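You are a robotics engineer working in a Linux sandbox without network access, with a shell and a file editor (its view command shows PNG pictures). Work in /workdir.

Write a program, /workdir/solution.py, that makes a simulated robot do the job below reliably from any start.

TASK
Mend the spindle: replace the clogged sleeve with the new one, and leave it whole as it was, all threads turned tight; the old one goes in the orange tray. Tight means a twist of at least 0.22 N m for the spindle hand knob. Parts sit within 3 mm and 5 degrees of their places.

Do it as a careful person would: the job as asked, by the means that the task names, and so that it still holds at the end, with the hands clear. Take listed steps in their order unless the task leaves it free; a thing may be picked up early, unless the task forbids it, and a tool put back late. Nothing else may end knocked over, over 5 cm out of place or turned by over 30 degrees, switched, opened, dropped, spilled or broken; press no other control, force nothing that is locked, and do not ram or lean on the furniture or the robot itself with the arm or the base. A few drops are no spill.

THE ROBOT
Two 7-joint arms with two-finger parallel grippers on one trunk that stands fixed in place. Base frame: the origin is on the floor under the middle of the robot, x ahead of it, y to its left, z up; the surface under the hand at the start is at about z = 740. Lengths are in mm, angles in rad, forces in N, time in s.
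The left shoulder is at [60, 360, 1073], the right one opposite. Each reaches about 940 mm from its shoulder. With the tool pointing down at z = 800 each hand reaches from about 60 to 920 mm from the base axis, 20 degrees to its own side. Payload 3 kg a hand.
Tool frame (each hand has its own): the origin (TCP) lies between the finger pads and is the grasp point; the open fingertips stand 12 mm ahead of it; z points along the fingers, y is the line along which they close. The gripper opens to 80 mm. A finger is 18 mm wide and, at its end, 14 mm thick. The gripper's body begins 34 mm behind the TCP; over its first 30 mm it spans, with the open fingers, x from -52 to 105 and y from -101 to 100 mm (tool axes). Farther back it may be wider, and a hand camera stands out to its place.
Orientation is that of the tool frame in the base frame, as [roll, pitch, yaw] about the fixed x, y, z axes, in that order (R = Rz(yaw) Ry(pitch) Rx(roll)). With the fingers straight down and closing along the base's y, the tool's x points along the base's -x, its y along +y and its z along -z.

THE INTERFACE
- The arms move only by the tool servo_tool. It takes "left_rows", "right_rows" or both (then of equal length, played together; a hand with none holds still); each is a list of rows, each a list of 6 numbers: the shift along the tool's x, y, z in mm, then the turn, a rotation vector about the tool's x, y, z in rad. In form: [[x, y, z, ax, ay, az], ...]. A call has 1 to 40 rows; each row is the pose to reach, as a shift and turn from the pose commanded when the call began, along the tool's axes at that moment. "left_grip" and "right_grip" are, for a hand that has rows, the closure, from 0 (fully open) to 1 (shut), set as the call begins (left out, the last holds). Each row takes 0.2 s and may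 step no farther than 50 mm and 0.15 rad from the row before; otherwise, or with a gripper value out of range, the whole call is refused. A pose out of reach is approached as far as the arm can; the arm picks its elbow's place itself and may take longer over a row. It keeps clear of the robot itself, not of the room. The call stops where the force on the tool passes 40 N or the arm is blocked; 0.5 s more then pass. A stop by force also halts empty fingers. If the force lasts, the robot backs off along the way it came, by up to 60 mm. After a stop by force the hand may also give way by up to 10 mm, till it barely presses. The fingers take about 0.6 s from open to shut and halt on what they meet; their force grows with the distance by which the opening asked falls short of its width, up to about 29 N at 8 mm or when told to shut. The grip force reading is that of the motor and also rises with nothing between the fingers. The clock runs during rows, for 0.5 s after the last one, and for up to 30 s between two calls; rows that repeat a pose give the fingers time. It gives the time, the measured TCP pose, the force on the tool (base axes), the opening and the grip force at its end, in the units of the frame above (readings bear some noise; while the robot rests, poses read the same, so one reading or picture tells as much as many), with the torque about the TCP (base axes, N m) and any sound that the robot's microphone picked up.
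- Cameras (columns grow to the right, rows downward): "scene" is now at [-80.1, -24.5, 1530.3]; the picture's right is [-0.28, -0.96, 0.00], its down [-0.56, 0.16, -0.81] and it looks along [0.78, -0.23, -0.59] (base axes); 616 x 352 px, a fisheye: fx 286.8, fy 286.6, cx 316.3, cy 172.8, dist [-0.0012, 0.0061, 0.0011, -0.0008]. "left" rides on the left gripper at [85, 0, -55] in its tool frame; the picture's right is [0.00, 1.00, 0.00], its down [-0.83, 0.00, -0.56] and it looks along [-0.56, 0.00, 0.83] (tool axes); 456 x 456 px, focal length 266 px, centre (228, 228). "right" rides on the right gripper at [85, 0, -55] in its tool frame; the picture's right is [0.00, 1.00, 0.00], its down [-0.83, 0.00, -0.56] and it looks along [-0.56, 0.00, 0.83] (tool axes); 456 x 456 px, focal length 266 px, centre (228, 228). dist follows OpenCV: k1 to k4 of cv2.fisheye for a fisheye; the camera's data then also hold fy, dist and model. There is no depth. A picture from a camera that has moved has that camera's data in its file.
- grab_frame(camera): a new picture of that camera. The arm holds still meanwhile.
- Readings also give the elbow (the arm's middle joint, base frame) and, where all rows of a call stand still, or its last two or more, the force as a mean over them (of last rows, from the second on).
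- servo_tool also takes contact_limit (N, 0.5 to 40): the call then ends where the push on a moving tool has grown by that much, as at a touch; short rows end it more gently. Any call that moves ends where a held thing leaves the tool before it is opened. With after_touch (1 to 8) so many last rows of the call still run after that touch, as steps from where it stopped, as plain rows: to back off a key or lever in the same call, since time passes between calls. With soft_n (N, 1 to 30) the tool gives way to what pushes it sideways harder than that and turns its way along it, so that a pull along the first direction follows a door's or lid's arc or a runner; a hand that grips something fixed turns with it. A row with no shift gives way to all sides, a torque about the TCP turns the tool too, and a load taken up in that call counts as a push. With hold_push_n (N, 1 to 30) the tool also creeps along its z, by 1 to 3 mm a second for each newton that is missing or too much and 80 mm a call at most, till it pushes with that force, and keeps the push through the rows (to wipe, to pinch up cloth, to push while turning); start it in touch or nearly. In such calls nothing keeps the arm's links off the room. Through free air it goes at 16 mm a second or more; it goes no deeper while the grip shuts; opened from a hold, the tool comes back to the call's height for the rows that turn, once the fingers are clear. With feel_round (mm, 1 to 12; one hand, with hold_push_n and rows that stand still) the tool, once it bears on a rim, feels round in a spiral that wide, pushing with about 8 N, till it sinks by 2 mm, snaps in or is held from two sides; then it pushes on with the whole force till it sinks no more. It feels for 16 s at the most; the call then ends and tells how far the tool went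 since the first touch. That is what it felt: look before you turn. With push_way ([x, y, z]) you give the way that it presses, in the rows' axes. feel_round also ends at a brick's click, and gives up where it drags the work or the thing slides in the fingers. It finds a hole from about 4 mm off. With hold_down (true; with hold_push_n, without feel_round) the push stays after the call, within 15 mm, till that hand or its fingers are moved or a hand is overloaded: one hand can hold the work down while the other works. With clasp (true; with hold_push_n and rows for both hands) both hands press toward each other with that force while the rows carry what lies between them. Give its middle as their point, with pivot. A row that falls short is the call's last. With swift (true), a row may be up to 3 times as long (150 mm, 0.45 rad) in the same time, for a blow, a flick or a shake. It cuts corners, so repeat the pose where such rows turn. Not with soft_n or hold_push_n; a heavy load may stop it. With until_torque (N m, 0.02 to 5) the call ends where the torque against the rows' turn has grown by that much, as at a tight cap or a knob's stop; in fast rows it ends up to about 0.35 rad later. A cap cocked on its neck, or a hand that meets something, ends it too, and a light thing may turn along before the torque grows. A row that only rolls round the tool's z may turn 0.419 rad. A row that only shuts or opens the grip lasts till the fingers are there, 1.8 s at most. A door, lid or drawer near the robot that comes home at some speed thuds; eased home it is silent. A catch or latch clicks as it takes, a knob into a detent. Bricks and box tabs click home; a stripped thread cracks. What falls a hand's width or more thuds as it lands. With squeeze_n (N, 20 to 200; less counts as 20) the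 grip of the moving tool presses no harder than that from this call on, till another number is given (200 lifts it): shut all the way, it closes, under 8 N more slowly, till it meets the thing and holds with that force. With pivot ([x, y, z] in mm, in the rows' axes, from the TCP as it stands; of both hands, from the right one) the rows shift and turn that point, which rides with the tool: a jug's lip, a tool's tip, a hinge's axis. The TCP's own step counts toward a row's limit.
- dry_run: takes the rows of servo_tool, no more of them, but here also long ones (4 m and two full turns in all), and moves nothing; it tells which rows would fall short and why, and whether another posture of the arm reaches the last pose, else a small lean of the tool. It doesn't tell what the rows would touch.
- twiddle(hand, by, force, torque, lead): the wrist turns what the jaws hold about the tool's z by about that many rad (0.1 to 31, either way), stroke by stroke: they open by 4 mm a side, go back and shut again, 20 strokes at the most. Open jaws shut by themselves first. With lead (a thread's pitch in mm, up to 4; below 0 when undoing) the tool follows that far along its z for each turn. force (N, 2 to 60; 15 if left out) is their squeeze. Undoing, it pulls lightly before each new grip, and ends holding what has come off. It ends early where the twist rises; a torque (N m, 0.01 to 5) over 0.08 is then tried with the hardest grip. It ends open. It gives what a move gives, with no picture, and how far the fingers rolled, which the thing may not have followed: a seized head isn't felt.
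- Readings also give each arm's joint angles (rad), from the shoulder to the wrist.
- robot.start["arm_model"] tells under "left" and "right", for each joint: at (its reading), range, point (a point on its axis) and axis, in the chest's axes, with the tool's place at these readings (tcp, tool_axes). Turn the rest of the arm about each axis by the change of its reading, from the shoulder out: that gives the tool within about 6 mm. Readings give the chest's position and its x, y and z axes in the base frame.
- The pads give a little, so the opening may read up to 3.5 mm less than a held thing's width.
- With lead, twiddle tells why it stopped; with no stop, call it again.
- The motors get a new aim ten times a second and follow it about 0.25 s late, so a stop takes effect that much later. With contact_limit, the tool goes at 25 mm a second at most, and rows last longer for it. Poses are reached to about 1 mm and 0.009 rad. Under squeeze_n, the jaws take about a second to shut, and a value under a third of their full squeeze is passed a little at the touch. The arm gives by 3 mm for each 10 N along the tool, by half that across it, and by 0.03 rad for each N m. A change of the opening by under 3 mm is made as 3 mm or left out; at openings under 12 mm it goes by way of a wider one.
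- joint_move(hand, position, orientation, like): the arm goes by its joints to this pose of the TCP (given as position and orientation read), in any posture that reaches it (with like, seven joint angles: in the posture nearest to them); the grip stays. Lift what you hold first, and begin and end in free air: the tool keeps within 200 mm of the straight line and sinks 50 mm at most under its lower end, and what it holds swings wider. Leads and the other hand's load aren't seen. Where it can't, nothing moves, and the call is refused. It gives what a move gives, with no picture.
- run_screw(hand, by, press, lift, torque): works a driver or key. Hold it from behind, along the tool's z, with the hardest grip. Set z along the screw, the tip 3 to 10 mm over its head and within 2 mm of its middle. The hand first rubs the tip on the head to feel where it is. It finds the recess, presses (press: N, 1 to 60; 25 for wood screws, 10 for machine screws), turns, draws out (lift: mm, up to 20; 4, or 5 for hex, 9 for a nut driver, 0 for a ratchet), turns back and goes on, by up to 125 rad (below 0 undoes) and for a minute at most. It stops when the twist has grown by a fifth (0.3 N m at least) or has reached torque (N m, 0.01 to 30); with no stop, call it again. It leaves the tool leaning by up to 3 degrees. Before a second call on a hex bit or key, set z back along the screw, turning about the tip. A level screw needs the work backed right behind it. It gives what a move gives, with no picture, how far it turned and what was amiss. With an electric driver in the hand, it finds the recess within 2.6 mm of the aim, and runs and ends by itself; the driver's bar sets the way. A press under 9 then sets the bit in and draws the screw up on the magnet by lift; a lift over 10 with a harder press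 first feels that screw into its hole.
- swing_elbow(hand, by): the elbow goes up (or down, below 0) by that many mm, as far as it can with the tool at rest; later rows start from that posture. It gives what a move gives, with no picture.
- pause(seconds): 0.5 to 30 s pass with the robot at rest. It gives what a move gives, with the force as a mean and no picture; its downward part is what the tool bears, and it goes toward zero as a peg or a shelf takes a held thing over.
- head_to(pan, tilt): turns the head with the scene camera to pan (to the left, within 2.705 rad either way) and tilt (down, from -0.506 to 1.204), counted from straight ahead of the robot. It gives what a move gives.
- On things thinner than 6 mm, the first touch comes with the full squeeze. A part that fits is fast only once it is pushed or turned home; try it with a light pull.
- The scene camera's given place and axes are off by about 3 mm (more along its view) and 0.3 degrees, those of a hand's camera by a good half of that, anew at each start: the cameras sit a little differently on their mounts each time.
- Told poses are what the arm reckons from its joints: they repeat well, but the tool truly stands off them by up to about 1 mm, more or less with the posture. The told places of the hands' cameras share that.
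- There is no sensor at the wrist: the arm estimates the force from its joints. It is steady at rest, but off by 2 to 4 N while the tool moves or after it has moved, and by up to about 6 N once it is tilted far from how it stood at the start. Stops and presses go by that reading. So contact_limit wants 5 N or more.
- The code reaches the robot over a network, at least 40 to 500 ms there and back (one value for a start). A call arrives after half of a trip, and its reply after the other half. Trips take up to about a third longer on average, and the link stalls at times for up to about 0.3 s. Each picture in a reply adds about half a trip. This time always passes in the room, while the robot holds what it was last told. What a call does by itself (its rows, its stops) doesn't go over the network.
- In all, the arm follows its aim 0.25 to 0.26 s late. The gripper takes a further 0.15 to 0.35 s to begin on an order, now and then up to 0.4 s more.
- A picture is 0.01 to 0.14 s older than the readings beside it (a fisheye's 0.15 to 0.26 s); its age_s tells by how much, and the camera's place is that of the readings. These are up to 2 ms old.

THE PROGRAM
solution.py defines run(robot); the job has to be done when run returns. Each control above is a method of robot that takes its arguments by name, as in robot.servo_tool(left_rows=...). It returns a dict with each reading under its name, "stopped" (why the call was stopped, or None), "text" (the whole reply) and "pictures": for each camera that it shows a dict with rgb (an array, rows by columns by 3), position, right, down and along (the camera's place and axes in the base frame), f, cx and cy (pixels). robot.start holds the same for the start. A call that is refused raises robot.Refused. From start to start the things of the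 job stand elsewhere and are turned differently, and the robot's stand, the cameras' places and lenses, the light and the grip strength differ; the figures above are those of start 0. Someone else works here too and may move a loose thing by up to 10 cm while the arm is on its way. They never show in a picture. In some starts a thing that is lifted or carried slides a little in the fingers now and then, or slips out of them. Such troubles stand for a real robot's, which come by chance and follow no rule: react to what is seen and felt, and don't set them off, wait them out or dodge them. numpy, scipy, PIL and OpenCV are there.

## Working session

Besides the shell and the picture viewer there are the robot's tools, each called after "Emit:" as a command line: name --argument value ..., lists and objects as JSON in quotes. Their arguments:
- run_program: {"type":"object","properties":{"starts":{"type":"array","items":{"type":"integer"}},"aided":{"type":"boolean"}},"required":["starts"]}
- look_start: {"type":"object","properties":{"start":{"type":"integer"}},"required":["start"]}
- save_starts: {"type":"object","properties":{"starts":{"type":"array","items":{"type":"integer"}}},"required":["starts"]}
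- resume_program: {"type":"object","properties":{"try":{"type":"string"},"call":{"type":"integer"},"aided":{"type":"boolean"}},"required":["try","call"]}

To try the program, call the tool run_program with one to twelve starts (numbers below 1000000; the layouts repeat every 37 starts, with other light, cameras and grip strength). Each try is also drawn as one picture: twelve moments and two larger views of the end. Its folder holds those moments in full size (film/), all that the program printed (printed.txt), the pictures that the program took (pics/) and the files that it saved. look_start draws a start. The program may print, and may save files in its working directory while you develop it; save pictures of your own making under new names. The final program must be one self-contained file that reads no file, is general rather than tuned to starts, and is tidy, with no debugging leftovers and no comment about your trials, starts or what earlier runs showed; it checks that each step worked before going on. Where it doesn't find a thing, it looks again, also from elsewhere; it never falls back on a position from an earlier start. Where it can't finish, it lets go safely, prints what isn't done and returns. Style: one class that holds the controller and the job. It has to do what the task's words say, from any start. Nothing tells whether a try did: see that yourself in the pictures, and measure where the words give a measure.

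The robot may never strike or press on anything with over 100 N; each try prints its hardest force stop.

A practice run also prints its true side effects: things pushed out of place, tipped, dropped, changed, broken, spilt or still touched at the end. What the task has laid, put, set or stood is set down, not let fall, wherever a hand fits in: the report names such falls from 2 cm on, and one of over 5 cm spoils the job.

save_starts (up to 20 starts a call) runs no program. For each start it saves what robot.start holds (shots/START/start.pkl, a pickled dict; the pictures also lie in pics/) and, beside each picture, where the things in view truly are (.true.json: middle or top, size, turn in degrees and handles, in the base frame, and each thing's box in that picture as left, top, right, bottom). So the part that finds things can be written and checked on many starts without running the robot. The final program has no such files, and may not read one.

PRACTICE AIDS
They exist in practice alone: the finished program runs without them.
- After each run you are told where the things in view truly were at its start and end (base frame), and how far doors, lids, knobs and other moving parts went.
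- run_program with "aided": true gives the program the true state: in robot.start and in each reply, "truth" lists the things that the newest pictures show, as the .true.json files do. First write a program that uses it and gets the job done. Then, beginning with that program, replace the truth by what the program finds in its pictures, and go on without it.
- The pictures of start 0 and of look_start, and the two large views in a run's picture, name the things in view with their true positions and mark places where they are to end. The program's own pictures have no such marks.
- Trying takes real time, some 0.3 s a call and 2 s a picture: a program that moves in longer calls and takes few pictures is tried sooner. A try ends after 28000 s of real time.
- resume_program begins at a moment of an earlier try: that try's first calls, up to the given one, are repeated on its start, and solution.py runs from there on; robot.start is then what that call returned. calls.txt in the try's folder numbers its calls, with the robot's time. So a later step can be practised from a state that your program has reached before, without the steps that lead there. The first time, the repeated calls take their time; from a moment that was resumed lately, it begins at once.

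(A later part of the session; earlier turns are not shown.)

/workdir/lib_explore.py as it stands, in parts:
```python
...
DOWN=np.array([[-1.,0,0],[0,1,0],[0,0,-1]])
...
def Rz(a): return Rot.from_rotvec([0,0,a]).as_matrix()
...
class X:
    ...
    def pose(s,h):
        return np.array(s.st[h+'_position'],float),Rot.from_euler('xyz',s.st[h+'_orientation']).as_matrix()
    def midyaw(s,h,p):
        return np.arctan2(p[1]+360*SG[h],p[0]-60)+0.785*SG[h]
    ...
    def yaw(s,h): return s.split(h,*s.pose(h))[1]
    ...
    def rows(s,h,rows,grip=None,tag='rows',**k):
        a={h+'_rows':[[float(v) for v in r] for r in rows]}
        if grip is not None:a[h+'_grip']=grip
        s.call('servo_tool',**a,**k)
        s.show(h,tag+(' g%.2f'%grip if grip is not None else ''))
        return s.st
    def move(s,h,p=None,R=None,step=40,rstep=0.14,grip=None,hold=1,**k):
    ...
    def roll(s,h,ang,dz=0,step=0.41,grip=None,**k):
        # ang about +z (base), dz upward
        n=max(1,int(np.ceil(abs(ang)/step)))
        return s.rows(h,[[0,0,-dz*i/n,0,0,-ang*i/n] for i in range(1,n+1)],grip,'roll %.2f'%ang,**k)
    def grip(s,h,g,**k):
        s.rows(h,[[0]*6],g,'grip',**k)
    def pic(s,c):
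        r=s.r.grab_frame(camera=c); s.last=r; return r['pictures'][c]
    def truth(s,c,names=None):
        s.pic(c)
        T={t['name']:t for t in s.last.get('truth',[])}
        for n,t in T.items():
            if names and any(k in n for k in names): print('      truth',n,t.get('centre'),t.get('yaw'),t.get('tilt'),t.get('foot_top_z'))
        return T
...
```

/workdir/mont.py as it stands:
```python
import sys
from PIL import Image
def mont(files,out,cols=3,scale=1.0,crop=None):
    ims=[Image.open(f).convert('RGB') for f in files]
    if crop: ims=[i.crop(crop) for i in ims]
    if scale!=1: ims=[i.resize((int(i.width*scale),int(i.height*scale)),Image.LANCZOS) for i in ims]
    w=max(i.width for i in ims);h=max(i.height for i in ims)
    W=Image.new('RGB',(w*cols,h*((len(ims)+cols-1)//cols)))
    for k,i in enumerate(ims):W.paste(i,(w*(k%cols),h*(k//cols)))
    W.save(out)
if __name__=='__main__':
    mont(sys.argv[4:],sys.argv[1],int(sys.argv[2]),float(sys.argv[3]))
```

Emit:
resume_program --try "runs/008_start2" --call 138 --aided true

```text
start 2: the program ran to its end; ended at 274 s after 41 calls; force stops 2, the hardest at 57 N; side effects: sleeve worn is still touched; picture: runs/009_start2/film.png
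truly, at the start (base frame, mm): sanding spindle stand middle [592.0, -48.0, 800.0], turned -140.0 degrees; new sleeve middle [674.0, 287.0, 773.0], turned 124.0 degrees; top flange middle [592.0, -48.0, 827.0], turned -140.0 degrees; brass spacing collar middle [592.0, -48.0, 842.0], turned -140.0 degrees; spindle hand knob middle [592.0, -48.0, 863.0], turned -140.0 degrees; clogged sleeve middle [592.0, -48.0, 791.0], turned -140.0 degrees; scrap tray top [604.0, -359.0, 744.0], turned -75.0 degrees; orange tray middle [604.0, -359.0, 757.0], turned -75.0 degrees; sleeve board middle [600.0, 240.0, 745.0], turned -90.0 degrees
truly, at the end (base frame, mm): sanding spindle stand middle [592.0, -48.0, 800.0], turned -140.0 degrees; new sleeve middle [674.0, 287.0, 773.0], turned 124.0 degrees; top flange middle [479.0, 9.0, 747.0], turned -141.0 degrees; brass spacing collar middle [470.0, -70.0, 747.0], turned -138.0 degrees; spindle hand knob middle [471.0, -150.0, 753.0], turned 149.0 degrees; clogged sleeve middle [592.0, -48.0, 899.0], turned -141.0 degrees; scrap tray top [604.0, -359.0, 744.0], turned -75.0 degrees; spindle leaflet middle [833.0, -135.0, 873.0], turned -87.0 degrees; sleeve board middle [600.0, 240.0, 745.0], turned -90.0 degrees; orange tray middle [604.0, -359.0, 757.0], turned -75.0 degrees
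-0.002  F [0.9, 1.0, 2.4] T [-0.13, -0.07, 0.1] w 79.9 0.1 t 259.3
grip g1.00 r [592.2, -47.9, 827.3] tilt [-0.006  0.002] yaw 0.006  F [0.9, 0.5, 1.7] T [-0.04, -0.03, 0.08] w 49.7 30.3 t 261.4
      truth new sleeve [674.0, 287.0, 773.0] 124.0 15 [738.0, 808.0]
      truth clogged sleeve [592.0, -48.0, 792.0] -140.0 0 [764.0, 819.0]
      truth sleeve board [600.0, 240.0, 745.0] -90.0 0 [740.0, 751.0]
rows r [592.1, -47.8, 829.3] tilt [-0.006  0.002] yaw 0.006  F [0.7, 0.7, -0.6] T [-0.11, -0.12, -0.07] w 49.7 30.1 t 263.4
      truth sanding spindle stand [592.0, -48.0, 800.0] -140.0 0 [740.0, 860.0]
      truth new sleeve [674.0, 287.0, 773.0] 124.0 15 [738.0, 808.0]
      truth clogged sleeve [592.0, -48.0, 793.0] -140.0 0 [766.0, 821.0]
      truth sleeve board [600.0, 240.0, 745.0] -90.0 0 [740.0, 751.0]
rows r [592.2, -48.0, 831.2] tilt [-0.006  0.002] yaw 0.006  F [0.7, 0.9, -0.8] T [-0.23, -0.18, -0.03] w 48.2 26.1 t 265.3
      truth sanding spindle stand [592.0, -48.0, 800.0] -140.0 0 [740.0, 860.0]
      truth new sleeve [674.0, 287.0, 773.0] 124.0 15 [738.0, 808.0]
      truth clogged sleeve [592.0, -48.0, 795.0] -140.0 0 [768.0, 823.0]
      truth sleeve board [600.0, 240.0, 745.0] -90.0 0 [740.0, 751.0]
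rows r [592.2, -47.8, 833.2] tilt [-0.006  0.002] yaw 0.006  F [0.9, 0.7, -1.4] T [-0.25, -0.04, 0.16] w 48.2 26.2 t 267.3
      truth sanding spindle stand [592.0, -48.0, 800.0] -140.0 0 [740.0, 860.0]
      truth new sleeve [674.0, 287.0, 773.0] 124.0 15 [738.0, 808.0]
      truth clogged sleeve [592.0, -48.0, 797.0] -140.0 0 [770.0, 825.0]
      truth sleeve board [600.0, 240.0, 745.0] -90.0 0 [740.0, 751.0]
rows r [592.1, -47.8, 835.0] tilt [-0.006  0.002] yaw 0.006  F [0.8, 0.1, -1.6] T [-0.19, 0.01, 0.17] w 48.2 26.3 t 269.2
      truth sanding spindle stand [592.0, -48.0, 800.0] -140.0 0 [740.0, 860.0]
      truth new sleeve [674.0, 287.0, 773.0] 124.0 15 [738.0, 808.0]
      truth clogged sleeve [592.0, -48.0, 799.0] -140.0 0 [772.0, 827.0]
      truth sleeve board [600.0, 240.0, 745.0] -90.0 0 [740.0, 751.0]
move [592. -48. 935.] r [591.5, -48.3, 934.9] tilt [ 0.004 -0.   ] yaw -0.004  F [1.3, 1.5, -0.4] T [-0.31, -0.06, 0.0] w 48.2 25.6 t 273.2
      truth sanding spindle stand [592.0, -48.0, 800.0] -140.0 0 [740.0, 860.0]
      truth new sleeve [674.0, 287.0, 773.0] 124.0 15 [738.0, 808.0]
      truth clogged sleeve [592.0, -48.0, 899.0] -141.0 1 [871.0, 927.0]
      truth sleeve board [600.0, 240.0, 745.0] -90.0 0 [740.0, 751.0]
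```

```bash
cd /workdir; d=$(ls -d runs/* | tail -1); echo $d; cut -c1-230 $d/printed.txt | grep -v 'truth new' | head -30; python -c "
from mont import *
import glob
mont(sorted(glob.glob('$d/pics/*right.png'))[-11:],'pics/m2.png',4,0.9)
"
```

```text
runs/009_start2
move [556.7 240.8 941.2] l [556.6, 241.7, 941.2] tilt [-0.815 -0.268] yaw -1.373  F [0.0, -2.2, -0.9] T [0.27, 0.07, 0.18] w 79.9 0.0 t 214.5
move [ 450.  400. 1000.] l [450.7, 400.8, 998.8] tilt [-0.002  0.   ] yaw -0.000  F [0.5, -0.7, -0.7] T [0.1, 0.15, -0.07] w 79.9 0.0 t 217.9
move [592. -48. 840.] r [592.0, -48.3, 840.4] tilt [ 0.001 -0.   ] yaw -0.002  F [1.8, 0.6, 1.2] T [-0.11, 0.2, 0.16] w 79.9 0.0 t 219.2
move [592. -48. 815.] r [592.4, -47.4, 825.7] tilt [ 0.001 -0.   ] yaw -0.002 stopped in row 11 (right hand): the force on the tool changed by as much as was asked; the F [1.2, 1.6, 0.6] T [-0.15, 0.11, 0.18] w 79.9 0.2 t 222.1
move [592. -48. 845.] r [592.3, -48.5, 844.3] tilt [ 0.001 -0.   ] yaw -0.002  F [0.4, 2.2, -0.3] T [-0.43, -0.01, -0.05] w 79.9 0.1 t 223.9
move [592. -48. 845.] r [591.1, -47.6, 845.8] tilt [0.    0.352] yaw 0.003  F [2.8, 1.0, -0.2] T [-0.15, 0.23, 0.03] w 79.9 0.2 t 225.6
move [592. -48. 845.] r [592.6, -49.0, 844.3] tilt [0.001 0.351] yaw 0.001  F [1.8, 1.2, 0.4] T [-0.21, 0.17, 0.17] w 79.9 0.1 t 226.8
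move [592. -48. 795.] r [593.0, -47.6, 824.3] tilt [0.002 0.349] yaw 0.003 stopped in row 10 (right hand): the force on the tool changed by as much as was asked; the F [3.4, 0.8, -0.5] T [-0.11, 0.28, 0.15] w 79.9 0.0 t 229.6
move [592. -48. 845.] r [591.3, -48.0, 844.9] tilt [-0.006  0.351] yaw 0.001  F [1.7, 2.1, 0.3] T [-0.32, 0.19, 0.12] w 79.9 0.1 t 231.4
move [592. -48. 845.] r [591.6, -48.0, 844.7] tilt [0.002 0.517] yaw -0.006  F [1.4, 1.9, 0.1] T [-0.2, 0.17, 0.25] w 79.9 0.0 t 232.8
move [592. -48. 845.] r [592.4, -48.1, 845.7] tilt [-0.001  0.522] yaw 0.001  F [2.6, 2.7, 0.2] T [-0.28, 0.34, 0.07] w 79.9 0.0 t 234.1
move [592. -48. 795.] r [593.2, -48.3, 818.4] tilt [-0.001  0.522] yaw 0.001 stopped in row 11 (right hand): the force on the tool changed by as much as was asked; the F [2.6, 1.4, 0.8] T [-0.14, 0.15, 0.12] w 79.9 0.0 t 237.2
move [592. -48. 845.] r [591.0, -48.2, 844.6] tilt [-0.001  0.522] yaw 0.001  F [3.4, 0.8, 0.6] T [-0.08, 0.29, 0.09] w 79.9 0.0 t 238.9
move [592. -48. 845.] r [591.4, -47.1, 845.2] tilt [ 0.005 -0.358] yaw 0.002  F [0.1, -0.6, 1.3] T [-0.08, -0.03, 0.33] w 79.9 0.1 t 241.4
move [592. -48. 845.] r [592.6, -48.5, 844.8] tilt [-0.006 -0.347] yaw -0.006  F [-0.7, 1.6, 1.3] T [-0.25, -0.02, 0.19] w 79.9 0.1 t 242.6
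move [592. -48. 795.] r [593.1, -48.4, 825.3] tilt [-0.006 -0.347] yaw -0.006 stopped in row 9 (right hand): the force on the tool changed by as much as was asked; the  F [0.6, -0.3, 2.3] T [0.09, 0.07, 0.18] w 79.9 0.0 t 245.2
move [592. -48. 845.] r [591.0, -48.4, 844.7] tilt [ 0.    -0.351] yaw 0.005  F [0.3, 1.9, -0.5] T [-0.27, -0.16, 0.1] w 79.9 0.1 t 247.0
move [592. -48. 845.] r [592.5, -47.7, 845.4] tilt [ 0.005 -0.522] yaw 0.003  F [-1.0, -0.4, -0.8] T [-0.06, -0.19, 0.25] w 79.9 0.0 t 248.5
move [592. -48. 845.] r [591.6, -47.3, 844.5] tilt [ 0.    -0.522] yaw -0.006  F [-0.3, -0.5, 0.0] T [0.04, -0.19, 0.24] w 79.9 0.1 t 249.7
move [592. -48. 795.] r [591.3, -48.2, 821.1] tilt [ 0.001 -0.524] yaw -0.008 stopped in row 10 (right hand): the force on the tool changed by as much as was asked; the F [-1.2, 0.7, 1.0] T [-0.13, -0.19, 0.22] w 79.9 0.1 t 252.6
move [592. -48. 845.] r [592.3, -47.6, 845.3] tilt [-0.006 -0.515] yaw 0.008  F [1.0, 1.2, 0.7] T [-0.21, -0.16, 0.33] w 79.9 0.0 t 254.4
move [592. -48. 845.] r [592.4, -48.6, 844.5] tilt [0.004 0.002] yaw -0.002  F [1.1, 1.9, 0.8] T [-0.26, -0.05, 0.09] w 79.9 0.1 t 256.2
move [592.  -48.  827.5] r [592.0, -48.0, 828.1] tilt [ 0.004 -0.   ] yaw -0.002  F [0.8, 1.1, 1.5] T [-0.14, -0.14, 0.12] w 79.9 0.2 t 258.1
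move [592.  -48.  827.5] r [592.1, -47.9, 827.2] tilt [-0.005  0.002] yaw -0.002  F [0.9, 1.0, 2.4] T [-0.13, -0.07, 0.1] w 79.9 0.1 t 259.3
grip g1.00 r [592.2, -47.9, 827.3] tilt [-0.006  0.002] yaw 0.006  F [0.9, 0.5, 1.7] T [-0.04, -0.03, 0.08] w 49.7 30.3 t 261.4
      truth clogged sleeve [592.0, -48.0, 792.0] -140.0 0 [764.0, 819.0]
      truth sleeve board [600.0, 240.0, 745.0] -90.0 0 [740.0, 751.0]
rows r [592.1, -47.8, 829.3] tilt [-0.006  0.002] yaw 0.006  F [0.7, 0.7, -0.6] T [-0.11, -0.12, -0.07] w 49.7 30.1 t 263.4
      truth sanding spindle stand [592.0, -48.0, 800.0] -140.0 0 [740.0, 860.0]
      truth clogged sleeve [592.0, -48.0, 793.0] -140.0 0 [766.0, 821.0]
```

View /workdir/pics/m2.png

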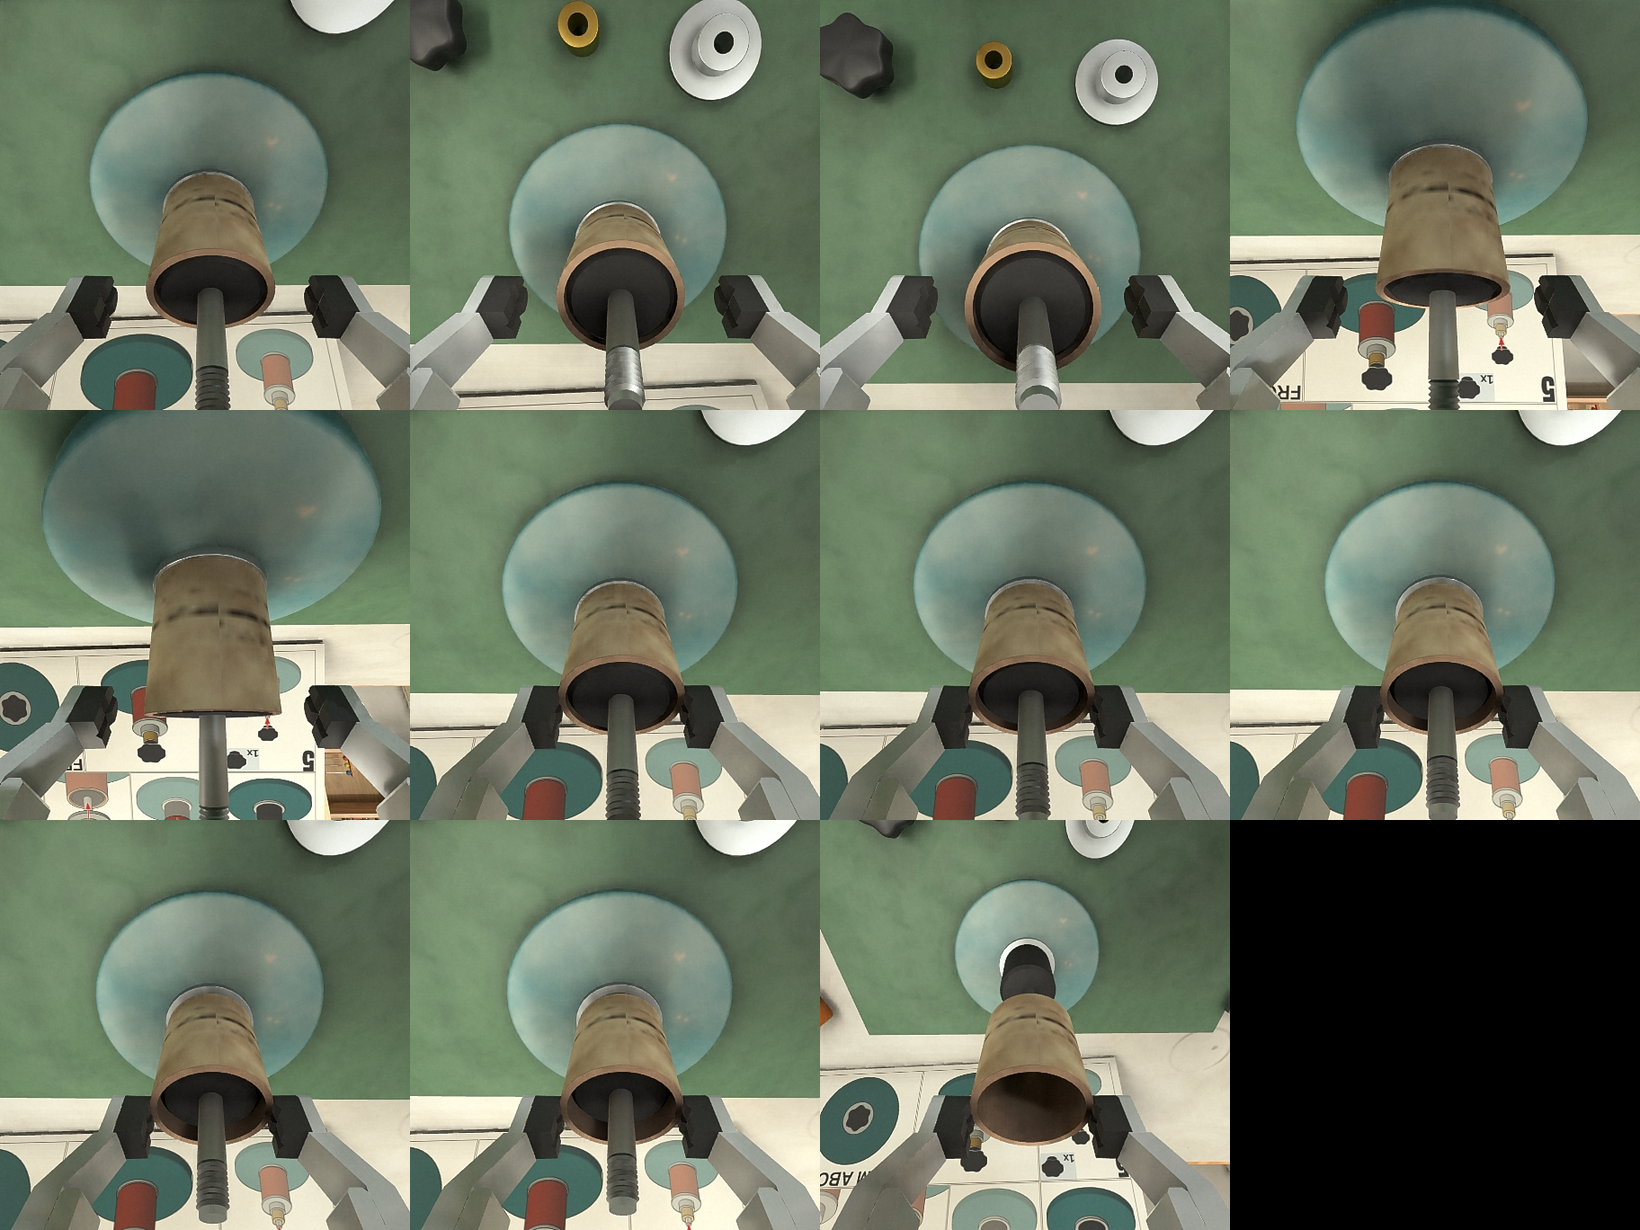

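```bash
cd /workdir; tail -1 runs/009_start2/calls.txt; cat lib_explore.py > solution.py; cat >> solution.py <<'E'
def run(robot):
    x=X(robot)
    cx,cy=592,-48; h='right'; o='left'
    def fine(p,R=DOWN):
        for i in range(3):
            x.move(h,p,R)
            if np.linalg.norm(x.pose(h)[0]-p)<0.5: break
    x.move(h,[cx,cy,890],DOWN,step=15); x.pic(h)
    fine([cx,cy,886]); x.pic(h)
    x.move(h,[cx,cy,829],DOWN,step=4,contact_limit=6); x.truth(h,['clogged'])
    x.grip(h,0); x.move(h,[cx,cy,900],DOWN); x.truth(h,['clogged'])
    def take(name,p,g):
        x.move(h,[p[0],p[1],900],DOWN,grip=g); x.move(h,[p[0],p[1],p[2]+50],DOWN); x.pic(h); fine(p); x.pic(h); x.grip(h,1); x.move(h,[p[0],p[1],900],DOWN); return x.truth(h,[name])
    T=take('flange',[479,9,757.5],0.3)
    off=np.array([t for n,t in T.items() if 'flange' in n][0]['centre'])-x.pose(h)[0]; print('off',off)
    for dx in (3,2,1.2,0):
        fine([cx-off[0]+dx,cy-off[1],882])
        r=x.move(h,[cx-off[0]+dx,cy-off[1],865],DOWN,step=3,contact_limit=5); x.truth(h,['flange'])
        x.move(h,[cx-off[0]+dx,cy-off[1],885],DOWN)
    fine([cx-off[0],cy-off[1],882])
    x.move(h,[cx-off[0],cy-off[1],830],DOWN,step=4,contact_limit=6); x.truth(h,['flange'])
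    x.grip(h,0.4); x.move(h,[cx,cy,900],DOWN); x.truth(h,['flange'])
    T=take('collar',[470,-70,753.5],0.4)
    off=np.array([t for n,t in T.items() if 'collar' in n][0]['centre'])-x.pose(h)[0]; print('off',off)
    fine([cx-off[0],cy-off[1],878])
    x.move(h,[cx-off[0],cy-off[1],840],DOWN,step=4,contact_limit=6); x.truth(h,['collar'])
    x.grip(h,0.4); x.move(h,[cx,cy,900],DOWN); x.truth(h,['collar'])
    T=take('knob',[471,-150,762],0.2)
    lo=x.midyaw(h,[cx,cy])-2.75; hi=lo+5.5
    R=Rz(hi)@DOWN
    x.move(h,[cx,cy,900],R); T=x.truth(h,['knob'])
    off=np.array([t for n,t in T.items() if 'knob' in n][0]['centre'])-x.pose(h)[0]; print('off',off)
    fine([cx-off[0],cy-off[1],888],R); x.truth(h,['knob'])
    x.move(h,[cx-off[0],cy-off[1],872],R,step=2,contact_limit=6); x.truth(h,['knob'])
    x.rows(h,[[0,0,1,0,0,0]]*3)
    for i in range(9):
        a=lo-x.yaw(h)
        x.roll(h,a,a/2/np.pi*1.5,until_torque=0.3); x.truth(h,['knob','stand'])
        if x.st['stopped']: break
        z=x.pose(h)[0][2]
        x.grip(h,0.3)
        y=x.yaw(h); k=int((hi-y)/(np.pi/3))
        x.roll(h,k*np.pi/3)
        x.move(h,[cx,cy,z],Rz(y+k*np.pi/3)@DOWN)
        x.grip(h,1)
        if i==6: break
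E
```

```text
179 273.5 s grab_frame
```

Emit:
resume_program --try "runs/009_start2" --call 179 --aided true

```text
start 2: the program ran to its end; ended at 416 s after 96 calls; force stops 0; side effects: spindle knob is still touched; picture: runs/010_start2/film.png
truly, at the start (base frame, mm): sanding spindle stand middle [592.0, -48.0, 800.0], turned -140.0 degrees; new sleeve middle [674.0, 287.0, 773.0], turned 124.0 degrees; top flange middle [592.0, -48.0, 827.0], turned -140.0 degrees; brass spacing collar middle [592.0, -48.0, 842.0], turned -140.0 degrees; spindle hand knob middle [592.0, -48.0, 863.0], turned -140.0 degrees; clogged sleeve middle [592.0, -48.0, 791.0], turned -140.0 degrees; scrap tray top [604.0, -359.0, 744.0], turned -75.0 degrees; orange tray middle [604.0, -359.0, 757.0], turned -75.0 degrees; sleeve board middle [600.0, 240.0, 745.0], turned -90.0 degrees
truly, at the end (base frame, mm): sanding spindle stand middle [592.0, -48.0, 800.0], turned -140.0 degrees; new sleeve middle [674.0, 287.0, 773.0], turned 124.0 degrees; top flange middle [592.0, -48.0, 827.0], turned -142.0 degrees; brass spacing collar middle [592.0, -48.0, 842.0], turned -138.0 degrees; spindle hand knob middle [592.0, -48.0, 869.0], turned 78.0 degrees; clogged sleeve middle [592.0, -48.0, 791.0], turned -141.0 degrees; scrap tray top [604.0, -359.0, 744.0], turned -75.0 degrees; spindle leaflet middle [833.0, -135.0, 873.0], turned -87.0 degrees; sleeve board middle [600.0, 240.0, 745.0], turned -90.0 degrees; orange tray middle [604.0, -359.0, 757.0], turned -75.0 degrees
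01] w 36.7 30.1 t 381.3
      truth spindle hand knob [592.0, -48.0, 880.0] 23.0 0 [866.0, 894.0]
move [591.  -48.2 872. ] r [591.6, -48.6, 880.8] tilt [-0.004  0.001] yaw 4.065 stopped in row 7 (right hand): the force on the tool changed by as much as was asked; the  F [0.6, 0.6, 2.2] T [-0.17, 0.0, 0.01] w 36.7 30.3 t 384.1
      truth spindle hand knob [592.0, -48.0, 872.0] 23.0 0 [858.0, 885.0]
rows r [591.6, -48.6, 880.8] tilt [-0.004  0.001] yaw 4.065  F [0.0, 0.3, 4.3] T [-0.18, 0.02, 0.04] w 36.7 29.8 t 386.0
roll -5.50 r [591.8, -48.7, 879.1] tilt [-0.002 -0.002] yaw -1.439  F [4.2, 2.1, 4.0] T [-0.21, -0.03, 0.3] w 36.7 29.5 t 391.2
      truth sanding spindle stand [592.0, -48.0, 800.0] -140.0 0 [740.0, 860.0]
      truth spindle hand knob [592.0, -48.0, 870.0] 67.0 0 [857.0, 884.0]
grip g0.30 r [591.3, -49.0, 878.4] tilt [-0.004 -0.   ] yaw -1.437  F [0.5, 0.8, 1.3] T [-0.07, 0.02, 0.17] w 55.8 0.0 t 393.2
roll 5.24 r [591.1, -48.7, 878.3] tilt [-0.003  0.001] yaw 3.805  F [-0.1, 3.0, 0.4] T [-0.39, -0.06, 0.15] w 55.8 0.0 t 396.7
move [592.  -48.  879.1] r [592.2, -48.0, 879.1] tilt [-0.002 -0.   ] yaw 3.800  F [-0.2, 2.4, -0.6] T [-0.35, -0.11, 0.02] w 55.8 0.1 t 398.0
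grip g1.00 r [592.1, -48.2, 879.3] tilt [ 0.003 -0.001] yaw 3.800  F [0.5, 2.7, 0.1] T [-0.28, -0.03, -0.01] w 36.7 30.1 t 400.1
roll -5.23 r [591.7, -47.7, 878.0] tilt [0.002 0.002] yaw -1.442  F [1.7, 1.4, 0.6] T [-0.15, 0.05, -0.04] w 36.7 30.0 t 405.1
      truth sanding spindle stand [592.0, -48.0, 800.0] -140.0 0 [740.0, 860.0]
      truth spindle hand knob [592.0, -48.0, 869.0] 127.0 0 [856.0, 883.0]
grip g0.30 r [591.7, -47.7, 878.0] tilt [0.002 0.002] yaw -1.438  F [1.7, 1.1, 0.5] T [-0.16, 0.06, -0.01] w 55.8 0.0 t 407.1
roll 5.24 r [592.0, -48.3, 877.3] tilt [ 0.001 -0.002] yaw 3.807  F [1.3, 2.1, 1.3] T [-0.42, 0.02, -0.03] w 55.8 0.1 t 410.6
move [592. -48. 878.] r [591.8, -48.3, 878.5] tilt [ 0.001 -0.002] yaw 3.791  F [1.7, 2.3, 0.1] T [-0.36, 0.0, -0.18] w 55.8 0.0 t 411.9
grip g1.00 r [591.8, -48.2, 878.5] tilt [ 0.001 -0.002] yaw 3.791  F [1.6, 2.3, 0.3] T [-0.34, 0.0, -0.16] w 36.7 29.7 t 413.4
roll -5.23 r [591.7, -48.2, 878.2] tilt [ 0.    -0.002] yaw 2.931 stopped in row 3 (right hand): the torque grew by the amount asked; the commanded pose is  F [0.8, 1.2, 0.5] T [-0.31, 0.08, 0.22] w 36.7 29.7 t 415.0
      truth sanding spindle stand [592.0, -48.0, 800.0] -140.0 0 [740.0, 860.0]
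      truth spindle hand knob [592.0, -48.0, 869.0] 78.0 0 [855.0, 882.0]
```

```bash
cd /workdir; d=$(ls -d runs/* | tail -1); echo $d; cut -c1-230 $d/printed.txt | grep -v 'truth new' | grep -E 'stopped|truth|>>|off|roll -|rows' | sed 's/(right hand): the force on the tool changed by as much as was asked; the//' | head -90
```

```text
runs/010_start2
      truth clogged sleeve [592.0, -48.0, 793.0] -140.0 0 [766.0, 821.0]
      truth clogged sleeve [592.0, -48.0, 791.0] -140.0 0 [764.0, 819.0]
      truth top flange [478.0, 9.0, 890.0] -141.0 0 [883.0, 898.0]
off [ -0.3  -0.8 -10.2]
move [595.3 -47.2 865. ] r [595.2, -47.4, 877.2] tilt [ 0.007 -0.001] yaw 0.001 stopped in row 4   F [1.0, 2.5, 2.3] T [-0.37, 0.04, 0.21] w 27.4 29.5 t 304.5
      truth top flange [595.0, -48.0, 868.0] -141.0 1 [860.0, 875.0]
move [594.3 -47.2 865. ] r [595.1, -47.3, 877.1] tilt [-0.002 -0.   ] yaw 0.001 stopped in row 4   F [1.8, 1.4, 2.1] T [-0.29, 0.02, 0.1] w 27.4 29.9 t 311.8
      truth top flange [595.0, -48.0, 867.0] -141.0 1 [859.0, 876.0]
move [593.5 -47.2 865. ] r [594.5, -47.1, 877.1] tilt [-0.002  0.   ] yaw -0.002 stopped in row 4   F [0.6, 0.7, 0.8] T [-0.12, -0.04, 0.19] w 27.4 30.3 t 317
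      truth top flange [594.0, -47.0, 867.0] -141.0 1 [859.0, 876.0]
      truth top flange [592.0, -48.0, 855.0] -141.0 1 [847.0, 864.0]
move [592.3 -47.2 830. ] r [592.3, -47.4, 835.7] tilt [ 0.007 -0.002] yaw 0.008 stopped in row 14  F [0.9, 0.9, 2.6] T [-0.3, -0.08, 0.18] w 27.4 29.7 t 333.5
      truth top flange [592.0, -48.0, 827.0] -141.0 0 [819.0, 834.0]
      truth top flange [592.0, -48.0, 827.0] -141.0 0 [819.0, 834.0]
      truth brass spacing collar [471.0, -70.0, 894.0] -138.0 0 [887.0, 902.0]
off [ 0.9  0.1 -6. ]
move [591.1 -48.1 840. ] r [591.4, -47.5, 847.7] tilt [-0.002 -0.003] yaw 0.002 stopped in row 10  F [1.2, 1.7, 1.2] T [-0.31, 0.01, 0.29] w 20.9 29.7 t 355.6
      truth brass spacing collar [592.0, -48.0, 842.0] -138.0 0 [834.0, 849.0]
      truth brass spacing collar [592.0, -48.0, 842.0] -138.0 0 [834.0, 849.0]
      truth spindle hand knob [470.0, -150.0, 891.0] 150.0 0 [878.0, 905.0]
      truth spindle hand knob [594.0, -48.0, 891.0] 22.0 0 [877.0, 905.0]
off [ 1.   0.2 -9. ]
      truth spindle hand knob [592.0, -48.0, 880.0] 23.0 0 [866.0, 894.0]
move [591.  -48.2 872. ] r [591.6, -48.6, 880.8] tilt [-0.004  0.001] yaw 4.065 stopped in row 7   F [0.6, 0.6, 2.2] T [-0.17, 0.0, 0.01] w 36.7 30.3 t 384.1
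      truth spindle hand knob [592.0, -48.0, 872.0] 23.0 0 [858.0, 885.0]
rows r [591.6, -48.6, 880.8] tilt [-0.004  0.001] yaw 4.065  F [0.0, 0.3, 4.3] T [-0.18, 0.02, 0.04] w 36.7 29.8 t 386.0
roll -5.50 r [591.8, -48.7, 879.1] tilt [-0.002 -0.002] yaw -1.439  F [4.2, 2.1, 4.0] T [-0.21, -0.03, 0.3] w 36.7 29.5 t 391.2
      truth sanding spindle stand [592.0, -48.0, 800.0] -140.0 0 [740.0, 860.0]
      truth spindle hand knob [592.0, -48.0, 870.0] 67.0 0 [857.0, 884.0]
roll -5.23 r [591.7, -47.7, 878.0] tilt [0.002 0.002] yaw -1.442  F [1.7, 1.4, 0.6] T [-0.15, 0.05, -0.04] w 36.7 30.0 t 405.1
      truth sanding spindle stand [592.0, -48.0, 800.0] -140.0 0 [740.0, 860.0]
      truth spindle hand knob [592.0, -48.0, 869.0] 127.0 0 [856.0, 883.0]
roll -5.23 r [591.7, -48.2, 878.2] tilt [ 0.    -0.002] yaw 2.931 stopped in row 3 (right hand): the torque grew by the amount asked; the commanded pose is  F [0.8, 1.2, 0.5] T [-0.31, 0.08, 0.22] w 36.7 29.7 t 415.0
      truth sanding spindle stand [592.0, -48.0, 800.0] -140.0 0 [740.0, 860.0]
      truth spindle hand knob [592.0, -48.0, 869.0] 78.0 0 [855.0, 882.0]
```

```bash
cd /workdir; tail -1 runs/010_start2/calls.txt; cat lib_explore.py > solution.py; cat >> solution.py <<'E'
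def run(robot):
    x=X(robot)
    cx,cy=592,-48; h='right'; o='left'
    lo=x.midyaw(h,[cx,cy])-2.75; hi=lo+5.5
    # tight was at -140 deg, z 863; now 78 deg, z 869: 218 + 3*360 deg to go
    todo=np.radians(218+3*360)-0.6
    while True:
        a=max(lo-x.yaw(h),-todo)
        x.roll(h,a,a/2/np.pi*1.5); x.truth(h,['knob','stand']); todo+=a
        z=x.pose(h)[0][2]
        x.grip(h,0.3)
        y=x.yaw(h); k=int((hi-y)/(np.pi/3))
        x.roll(h,k*np.pi/3)
        x.move(h,[cx,cy,z],Rz(y+k*np.pi/3)@DOWN)
        x.grip(h,1)
        if todo<1e-3: break
    print('MARK')
    for i in range(26):
        x.rows(h,[[0,0,0.015,0,0,0.06]]*3,tag='step'); x.truth(h,['knob','stand'])
E
```

```text
275 415.3 s grab_frame
```

Emit:
resume_program --try "runs/010_start2" --call 275 --aided true

```text
start 2: the program ran to its end; ended at 523 s after 82 calls; force stops 0; side effects: spindle knob is still touched; picture: runs/011_start2/film.png
truly, at the start (base frame, mm): sanding spindle stand middle [592.0, -48.0, 800.0], turned -140.0 degrees; new sleeve middle [674.0, 287.0, 773.0], turned 124.0 degrees; top flange middle [592.0, -48.0, 827.0], turned -140.0 degrees; brass spacing collar middle [592.0, -48.0, 842.0], turned -140.0 degrees; spindle hand knob middle [592.0, -48.0, 863.0], turned -140.0 degrees; clogged sleeve middle [592.0, -48.0, 791.0], turned -140.0 degrees; scrap tray top [604.0, -359.0, 744.0], turned -75.0 degrees; orange tray middle [604.0, -359.0, 757.0], turned -75.0 degrees; sleeve board middle [600.0, 240.0, 745.0], turned -90.0 degrees
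truly, at the end (base frame, mm): sanding spindle stand middle [592.0, -48.0, 800.0], turned -140.0 degrees; new sleeve middle [674.0, 287.0, 773.0], turned 124.0 degrees; top flange middle [592.0, -48.0, 827.0], turned -142.0 degrees; brass spacing collar middle [592.0, -48.0, 842.0], turned -138.0 degrees; spindle hand knob middle [592.0, -48.0, 863.0], turned 163.0 degrees; clogged sleeve middle [592.0, -48.0, 791.0], turned -141.0 degrees; scrap tray top [604.0, -359.0, 744.0], turned -75.0 degrees; spindle leaflet middle [833.0, -135.0, 873.0], turned -87.0 degrees; sleeve board middle [600.0, 240.0, 745.0], turned -90.0 degrees; orange tray middle [604.0, -359.0, 757.0], turned -75.0 degrees
 0 [850.0, 877.0]
step r [592.3, -48.3, 870.1] tilt [0.004 0.002] yaw 2.788  F [-0.8, 2.3, 0.4] T [-0.18, -0.33, 0.19] w 36.7 29.5 t 506.6
      truth sanding spindle stand [592.0, -48.0, 800.0] -140.0 0 [740.0, 860.0]
      truth spindle hand knob [592.0, -48.0, 863.0] -170.0 0 [850.0, 877.0]
step r [592.2, -48.3, 870.1] tilt [0.005 0.002] yaw 2.728  F [-0.3, 2.5, 0.1] T [-0.36, -0.13, 0.02] w 36.7 30.1 t 508.7
      truth sanding spindle stand [592.0, -48.0, 800.0] -140.0 0 [740.0, 860.0]
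      truth spindle hand knob [592.0, -48.0, 863.0] -173.0 0 [850.0, 877.0]
step r [592.2, -48.4, 870.1] tilt [0.005 0.001] yaw 2.666  F [0.9, 1.2, 0.6] T [-0.13, -0.02, 0.11] w 36.7 29.2 t 510.7
      truth sanding spindle stand [592.0, -48.0, 800.0] -140.0 0 [740.0, 860.0]
      truth spindle hand knob [592.0, -48.0, 863.0] -177.0 0 [850.0, 877.0]
step r [592.2, -48.4, 870.1] tilt [0.005 0.002] yaw 2.606  F [0.9, 1.0, 1.0] T [-0.05, -0.04, 0.01] w 36.7 29.4 t 512.6
      truth sanding spindle stand [592.0, -48.0, 800.0] -140.0 0 [740.0, 860.0]
      truth spindle hand knob [592.0, -48.0, 863.0] 180.0 0 [850.0, 877.0]
step r [592.2, -48.4, 870.0] tilt [0.005 0.001] yaw 2.548  F [0.8, 1.1, 0.7] T [-0.31, 0.1, 0.17] w 36.7 29.7 t 514.9
      truth sanding spindle stand [592.0, -48.0, 800.0] -140.0 0 [740.0, 860.0]
      truth spindle hand knob [592.0, -48.0, 863.0] 176.0 0 [850.0, 877.0]
step r [592.2, -48.4, 870.0] tilt [0.005 0.   ] yaw 2.484  F [0.0, 0.6, 1.5] T [-0.12, -0.01, 0.15] w 36.7 29.5 t 516.8
      truth sanding spindle stand [592.0, -48.0, 800.0] -140.0 0 [740.0, 860.0]
      truth spindle hand knob [592.0, -48.0, 863.0] 173.0 0 [850.0, 877.0]
step r [592.2, -48.5, 870.0] tilt [ 0.005 -0.   ] yaw 2.428  F [-0.1, -0.4, 1.2] T [-0.01, -0.03, 0.13] w 36.7 29.9 t 518.8
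      truth sanding spindle stand [592.0, -48.0, 800.0] -140.0 0 [740.0, 860.0]
      truth spindle hand knob [592.0, -48.0, 863.0] 169.0 0 [850.0, 877.0]
step r [592.1, -48.5, 870.0] tilt [ 0.005 -0.   ] yaw 2.364  F [0.3, -0.9, 1.5] T [0.06, 0.01, 0.03] w 36.7 30.3 t 520.8
      truth sanding spindle stand [592.0, -48.0, 800.0] -140.0 0 [740.0, 860.0]
      truth spindle hand knob [592.0, -48.0, 863.0] 166.0 0 [850.0, 877.0]
step r [592.1, -48.5, 870.0] tilt [0.005 0.   ] yaw 2.313  F [0.0, -0.4, 1.4] T [0.1, -0.21, 0.12] w 36.7 29.5 t 522.8
      truth sanding spindle stand [592.0, -48.0, 800.0] -140.0 0 [740.0, 860.0]
      truth spindle hand knob [592.0, -48.0, 863.0] 163.0 0 [850.0, 877.0]
```

```bash
cd /workdir; d=$(ls -d runs/* | tail -1); echo $d; sed -n '/MARK/,$p' $d/printed.txt | python -c "
import sys,re
t=sys.stdin.read()
t=re.sub(r'\n +truth sanding spindle stand \S+ \S+ \S+ (\S+) .*',r' stand \1',t)
t=re.sub(r'\n +truth spindle hand knob \S+ \S+ (\S+) (\S+) .*',r' knob \1 \2',t)
print(t)"
```

```text
runs/011_start2
MARK
step r [592.3, -47.8, 870.7] tilt [0.001 0.005] yaw 3.805  F [1.0, 1.1, 1.9] T [-0.13, -0.09, 0.14] w 36.7 29.5 t 473.0 stand -140.0 knob 864.0] -112.0
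step r [592.3, -47.8, 870.7] tilt [0.001 0.005] yaw 3.751  F [1.3, 0.9, 1.7] T [-0.26, 0.06, 0.24] w 36.7 29.8 t 475.0 stand -140.0 knob 864.0] -115.0
step r [592.3, -47.9, 870.7] tilt [0.001 0.004] yaw 3.692  F [2.2, 0.9, 1.7] T [-0.15, -0.01, 0.1] w 36.7 29.8 t 477.0 stand -140.0 knob 864.0] -118.0
step r [592.3, -47.9, 870.6] tilt [0.001 0.005] yaw 3.629  F [1.7, 0.8, 1.2] T [-0.16, 0.0, 0.1] w 36.7 29.5 t 478.9 stand -140.0 knob 864.0] -122.0
step r [592.4, -47.9, 870.6] tilt [0.002 0.005] yaw 3.566  F [1.7, 1.2, 1.3] T [-0.1, 0.16, 0.04] w 36.7 29.7 t 480.8 stand -140.0 knob 864.0] -125.0
step r [592.4, -48.0, 870.6] tilt [0.002 0.004] yaw 3.505  F [1.1, 0.9, 1.3] T [-0.12, -0.08, -0.01] w 36.7 30.1 t 482.8 stand -140.0 knob 864.0] -129.0
step r [592.4, -48.0, 870.6] tilt [0.002 0.005] yaw 3.449  F [0.8, 0.6, 1.1] T [-0.29, -0.07, 0.17] w 36.7 29.8 t 484.8 stand -140.0 knob 864.0] -132.0
step r [592.4, -48.0, 870.6] tilt [0.003 0.005] yaw 3.388  F [-0.2, 1.9, 0.7] T [-0.25, -0.32, 0.12] w 36.7 30.5 t 486.8 stand -140.0 knob 863.0] -136.0
step r [592.4, -48.0, 870.6] tilt [0.003 0.005] yaw 3.325  F [-0.2, 0.6, 1.3] T [-0.34, -0.18, 0.16] w 36.7 29.6 t 488.7 stand -140.0 knob 863.0] -139.0
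step r [592.4, -48.1, 870.5] tilt [0.003 0.003] yaw 3.266  F [0.3, -0.1, 1.1] T [-0.08, -0.14, 0.02] w 36.7 29.8 t 490.7 stand -140.0 knob 863.0] -143.0
step r [592.4, -48.1, 870.5] tilt [0.003 0.003] yaw 3.205  F [0.2, 1.6, 1.3] T [0.07, -0.07, 0.14] w 36.7 29.3 t 492.7 stand -140.0 knob 863.0] -146.0
step r [592.4, -48.1, 870.5] tilt [0.004 0.003] yaw 3.149  F [-0.9, 2.5, 0.6] T [-0.35, -0.21, 0.37] w 36.7 29.7 t 494.6 stand -140.0 knob 863.0] -149.0
step r [592.4, -48.2, 870.5] tilt [0.004 0.004] yaw 3.086  F [-1.1, 1.4, 0.3] T [-0.26, -0.2, 0.27] w 36.7 29.6 t 496.5 stand -140.0 knob 863.0] -153.0
step r [592.4, -48.2, 870.5] tilt [0.004 0.004] yaw 3.025  F [-1.1, 2.8, -0.1] T [-0.37, -0.14, 0.11] w 36.7 29.5 t 498.6 stand -140.0 knob 863.0] -156.0
step r [592.4, -48.2, 870.5] tilt [0.004 0.002] yaw 2.973  F [-0.2, 3.3, 0.1] T [-0.38, -0.07, 0.14] w 36.7 29.5 t 500.6 stand -140.0 knob 863.0] -159.0
step r [592.4, -48.2, 870.4] tilt [0.004 0.002] yaw 2.908  F [-0.3, 1.3, -0.4] T [-0.34, -0.08, 0.13] w 36.7 29.8 t 502.5 stand -140.0 knob 863.0] -163.0
step r [592.3, -48.3, 870.1] tilt [0.004 0.002] yaw 2.847  F [0.1, 1.6, -0.4] T [-0.2, -0.14, 0.07] w 36.7 29.8 t 504.6 stand -140.0 knob 863.0] -167.0
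step r [592.3, -48.3, 870.1] tilt [0.004 0.002] yaw 2.788  F [-0.8, 2.3, 0.4] T [-0.18, -0.33, 0.19] w 36.7 29.5 t 506.6 stand -140.0 knob 863.0] -170.0
step r [592.2, -48.3, 870.1] tilt [0.005 0.002] yaw 2.728  F [-0.3, 2.5, 0.1] T [-0.36, -0.13, 0.02] w 36.7 30.1 t 508.7 stand -140.0 knob 863.0] -173.0
step r [592.2, -48.4, 870.1] tilt [0.005 0.001] yaw 2.666  F [0.9, 1.2, 0.6] T [-0.13, -0.02, 0.11] w 36.7 29.2 t 510.7 stand -140.0 knob 863.0] -177.0
step r [592.2, -48.4, 870.1] tilt [0.005 0.002] yaw 2.606  F [0.9, 1.0, 1.0] T [-0.05, -0.04, 0.01] w 36.7 29.4 t 512.6 stand -140.0 knob 863.0] 180.0
step r [592.2, -48.4, 870.0] tilt [0.005 0.001] yaw 2.548  F [0.8, 1.1, 0.7] T [-0.31, 0.1, 0.17] w 36.7 29.7 t 514.9 stand -140.0 knob 863.0] 176.0
step r [592.2, -48.4, 870.0] tilt [0.005 0.   ] yaw 2.484  F [0.0, 0.6, 1.5] T [-0.12, -0.01, 0.15] w 36.7 29.5 t 516.8 stand -140.0 knob 863.0] 173.0
step r [592.2, -48.5, 870.0] tilt [ 0.005 -0.   ] yaw 2.428  F [-0.1, -0.4, 1.2] T [-0.01, -0.03, 0.13] w 36.7 29.9 t 518.8 stand -140.0 knob 863.0] 169.0
step r [592.1, -48.5, 870.0] tilt [ 0.005 -0.   ] yaw 2.364  F [0.3, -0.9, 1.5] T [0.06, 0.01, 0.03] w 36.7 30.3 t 520.8 stand -140.0 knob 863.0] 166.0
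step r [592.1, -48.5, 870.0] tilt [0.005 0.   ] yaw 2.313  F [0.0, -0.4, 1.4] T [0.1, -0.21, 0.12] w 36.7 29.5 t 522.8 stand -140.0 knob 863.0] 163.0
```

```bash
cd /workdir; tail -1 runs/011_start2/calls.txt; cat lib_explore.py > solution.py; cat >> solution.py <<'E'
def run(robot):
    x=X(robot)
    cx,cy=592,-48; h='right'; o='left'
    print('MARK')
    big=0
    for i in range(46):
        x.rows(h,[[0,0,0.018,0,0,0.075]]*3,tag='step'); x.truth(h,['knob','stand'])
        if abs(x.st['right_ft_torque'][2])>0.5: big+=1
        if big>11: break
E
```

```text
357 523.1 s grab_frame
```

Emit:
resume_program --try "runs/011_start2" --call 357 --aided true

```text
start 2: the program ran to its end; ended at 616 s after 92 calls; force stops 0; side effects: spindle knob is still touched; picture: runs/012_start2/film.png
truly, at the start (base frame, mm): sanding spindle stand middle [592.0, -48.0, 800.0], turned -140.0 degrees; new sleeve middle [674.0, 287.0, 773.0], turned 124.0 degrees; top flange middle [592.0, -48.0, 827.0], turned -140.0 degrees; brass spacing collar middle [592.0, -48.0, 842.0], turned -140.0 degrees; spindle hand knob middle [592.0, -48.0, 863.0], turned -140.0 degrees; clogged sleeve middle [592.0, -48.0, 791.0], turned -140.0 degrees; scrap tray top [604.0, -359.0, 744.0], turned -75.0 degrees; orange tray middle [604.0, -359.0, 757.0], turned -75.0 degrees; sleeve board middle [600.0, 240.0, 745.0], turned -90.0 degrees
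truly, at the end (base frame, mm): sanding spindle stand middle [593.0, -49.0, 800.0], turned -167.0 degrees; new sleeve middle [674.0, 287.0, 773.0], turned 124.0 degrees; top flange middle [594.0, -49.0, 827.0], turned -168.0 degrees; brass spacing collar middle [593.0, -49.0, 842.0], turned -165.0 degrees; spindle hand knob middle [593.0, -49.0, 863.0], turned -33.0 degrees; clogged sleeve middle [594.0, -49.0, 791.0], turned -167.0 degrees; scrap tray top [604.0, -359.0, 744.0], turned -75.0 degrees; spindle leaflet middle [833.0, -135.0, 873.0], turned -87.0 degrees; sleeve board middle [600.0, 240.0, 745.0], turned -90.0 degrees; orange tray middle [604.0, -359.0, 757.0], turned -75.0 degrees
[849.0, 876.0]
step r [593.1, -48.5, 869.7] tilt [0.003 0.006] yaw -0.538  F [-1.1, -0.4, -4.4] T [0.17, -0.54, -0.03] w 36.7 29.7 t 599.4
      truth sanding spindle stand [594.0, -49.0, 800.0] -144.0 0 [740.0, 860.0]
      truth spindle hand knob [594.0, -49.0, 863.0] 0.0 0 [849.0, 876.0]
step r [593.0, -48.7, 869.8] tilt [0.004 0.005] yaw -0.611  F [-5.3, 0.5, -0.2] T [-0.28, -0.52, 0.33] w 36.7 30.8 t 601.4
      truth sanding spindle stand [593.0, -49.0, 800.0] -146.0 0 [740.0, 860.0]
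      truth spindle hand knob [593.0, -49.0, 863.0] -4.0 0 [849.0, 876.0]
step r [592.9, -48.6, 869.9] tilt [0.005 0.005] yaw -0.688  F [-3.5, -0.6, 0.2] T [-0.14, -0.23, 0.57] w 36.7 30.5 t 603.3
      truth sanding spindle stand [593.0, -49.0, 800.0] -148.0 0 [740.0, 860.0]
      truth spindle hand knob [593.0, -49.0, 863.0] -9.0 0 [849.0, 876.0]
step r [592.7, -48.6, 870.1] tilt [0.006 0.001] yaw -0.758  F [0.4, 1.6, 0.3] T [-0.27, 0.46, 0.41] w 36.7 29.9 t 605.3
      truth sanding spindle stand [593.0, -49.0, 800.0] -151.0 0 [740.0, 860.0]
      truth spindle hand knob [593.0, -49.0, 863.0] -12.0 0 [849.0, 876.0]
step r [592.7, -48.5, 870.1] tilt [0.003 0.001] yaw -0.831  F [0.4, 1.4, 0.2] T [0.0, -0.59, 0.56] w 36.7 30.0 t 607.3
      truth sanding spindle stand [593.0, -49.0, 800.0] -153.0 0 [740.0, 860.0]
      truth spindle hand knob [593.0, -49.0, 863.0] -16.0 0 [849.0, 876.0]
step r [592.6, -48.4, 870.2] tilt [0.006 0.   ] yaw -0.906  F [3.9, 1.6, 1.5] T [-0.3, 0.63, 0.53] w 36.7 30.1 t 609.3
      truth sanding spindle stand [593.0, -49.0, 800.0] -156.0 0 [740.0, 860.0]
      truth spindle hand knob [593.0, -49.0, 863.0] -21.0 0 [849.0, 876.0]
step r [592.6, -48.4, 870.4] tilt [0.005 0.001] yaw -0.986  F [-4.7, -0.6, 2.2] T [-0.09, -0.21, 0.68] w 36.7 30.4 t 611.2
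      truth sanding spindle stand [593.0, -49.0, 800.0] -160.0 0 [740.0, 860.0]
      truth spindle hand knob [593.0, -49.0, 863.0] -25.0 0 [849.0, 876.0]
step r [592.7, -48.4, 870.6] tilt [0.006 0.004] yaw -1.060  F [-2.6, -1.9, 2.3] T [-0.18, 0.0, 0.66] w 36.7 29.8 t 613.4
      truth sanding spindle stand [593.0, -49.0, 800.0] -164.0 0 [740.0, 860.0]
      truth spindle hand knob [593.0, -49.0, 863.0] -29.0 0 [849.0, 876.0]
step r [592.7, -48.3, 870.8] tilt [0.006 0.004] yaw -1.130  F [0.9, 1.9, -0.4] T [-0.26, -0.51, 0.66] w 37.1 29.5 t 615.3
      truth sanding spindle stand [593.0, -49.0, 800.0] -167.0 0 [740.0, 860.0]
      truth spindle hand knob [593.0, -49.0, 863.0] -33.0 0 [849.0, 876.0]
```

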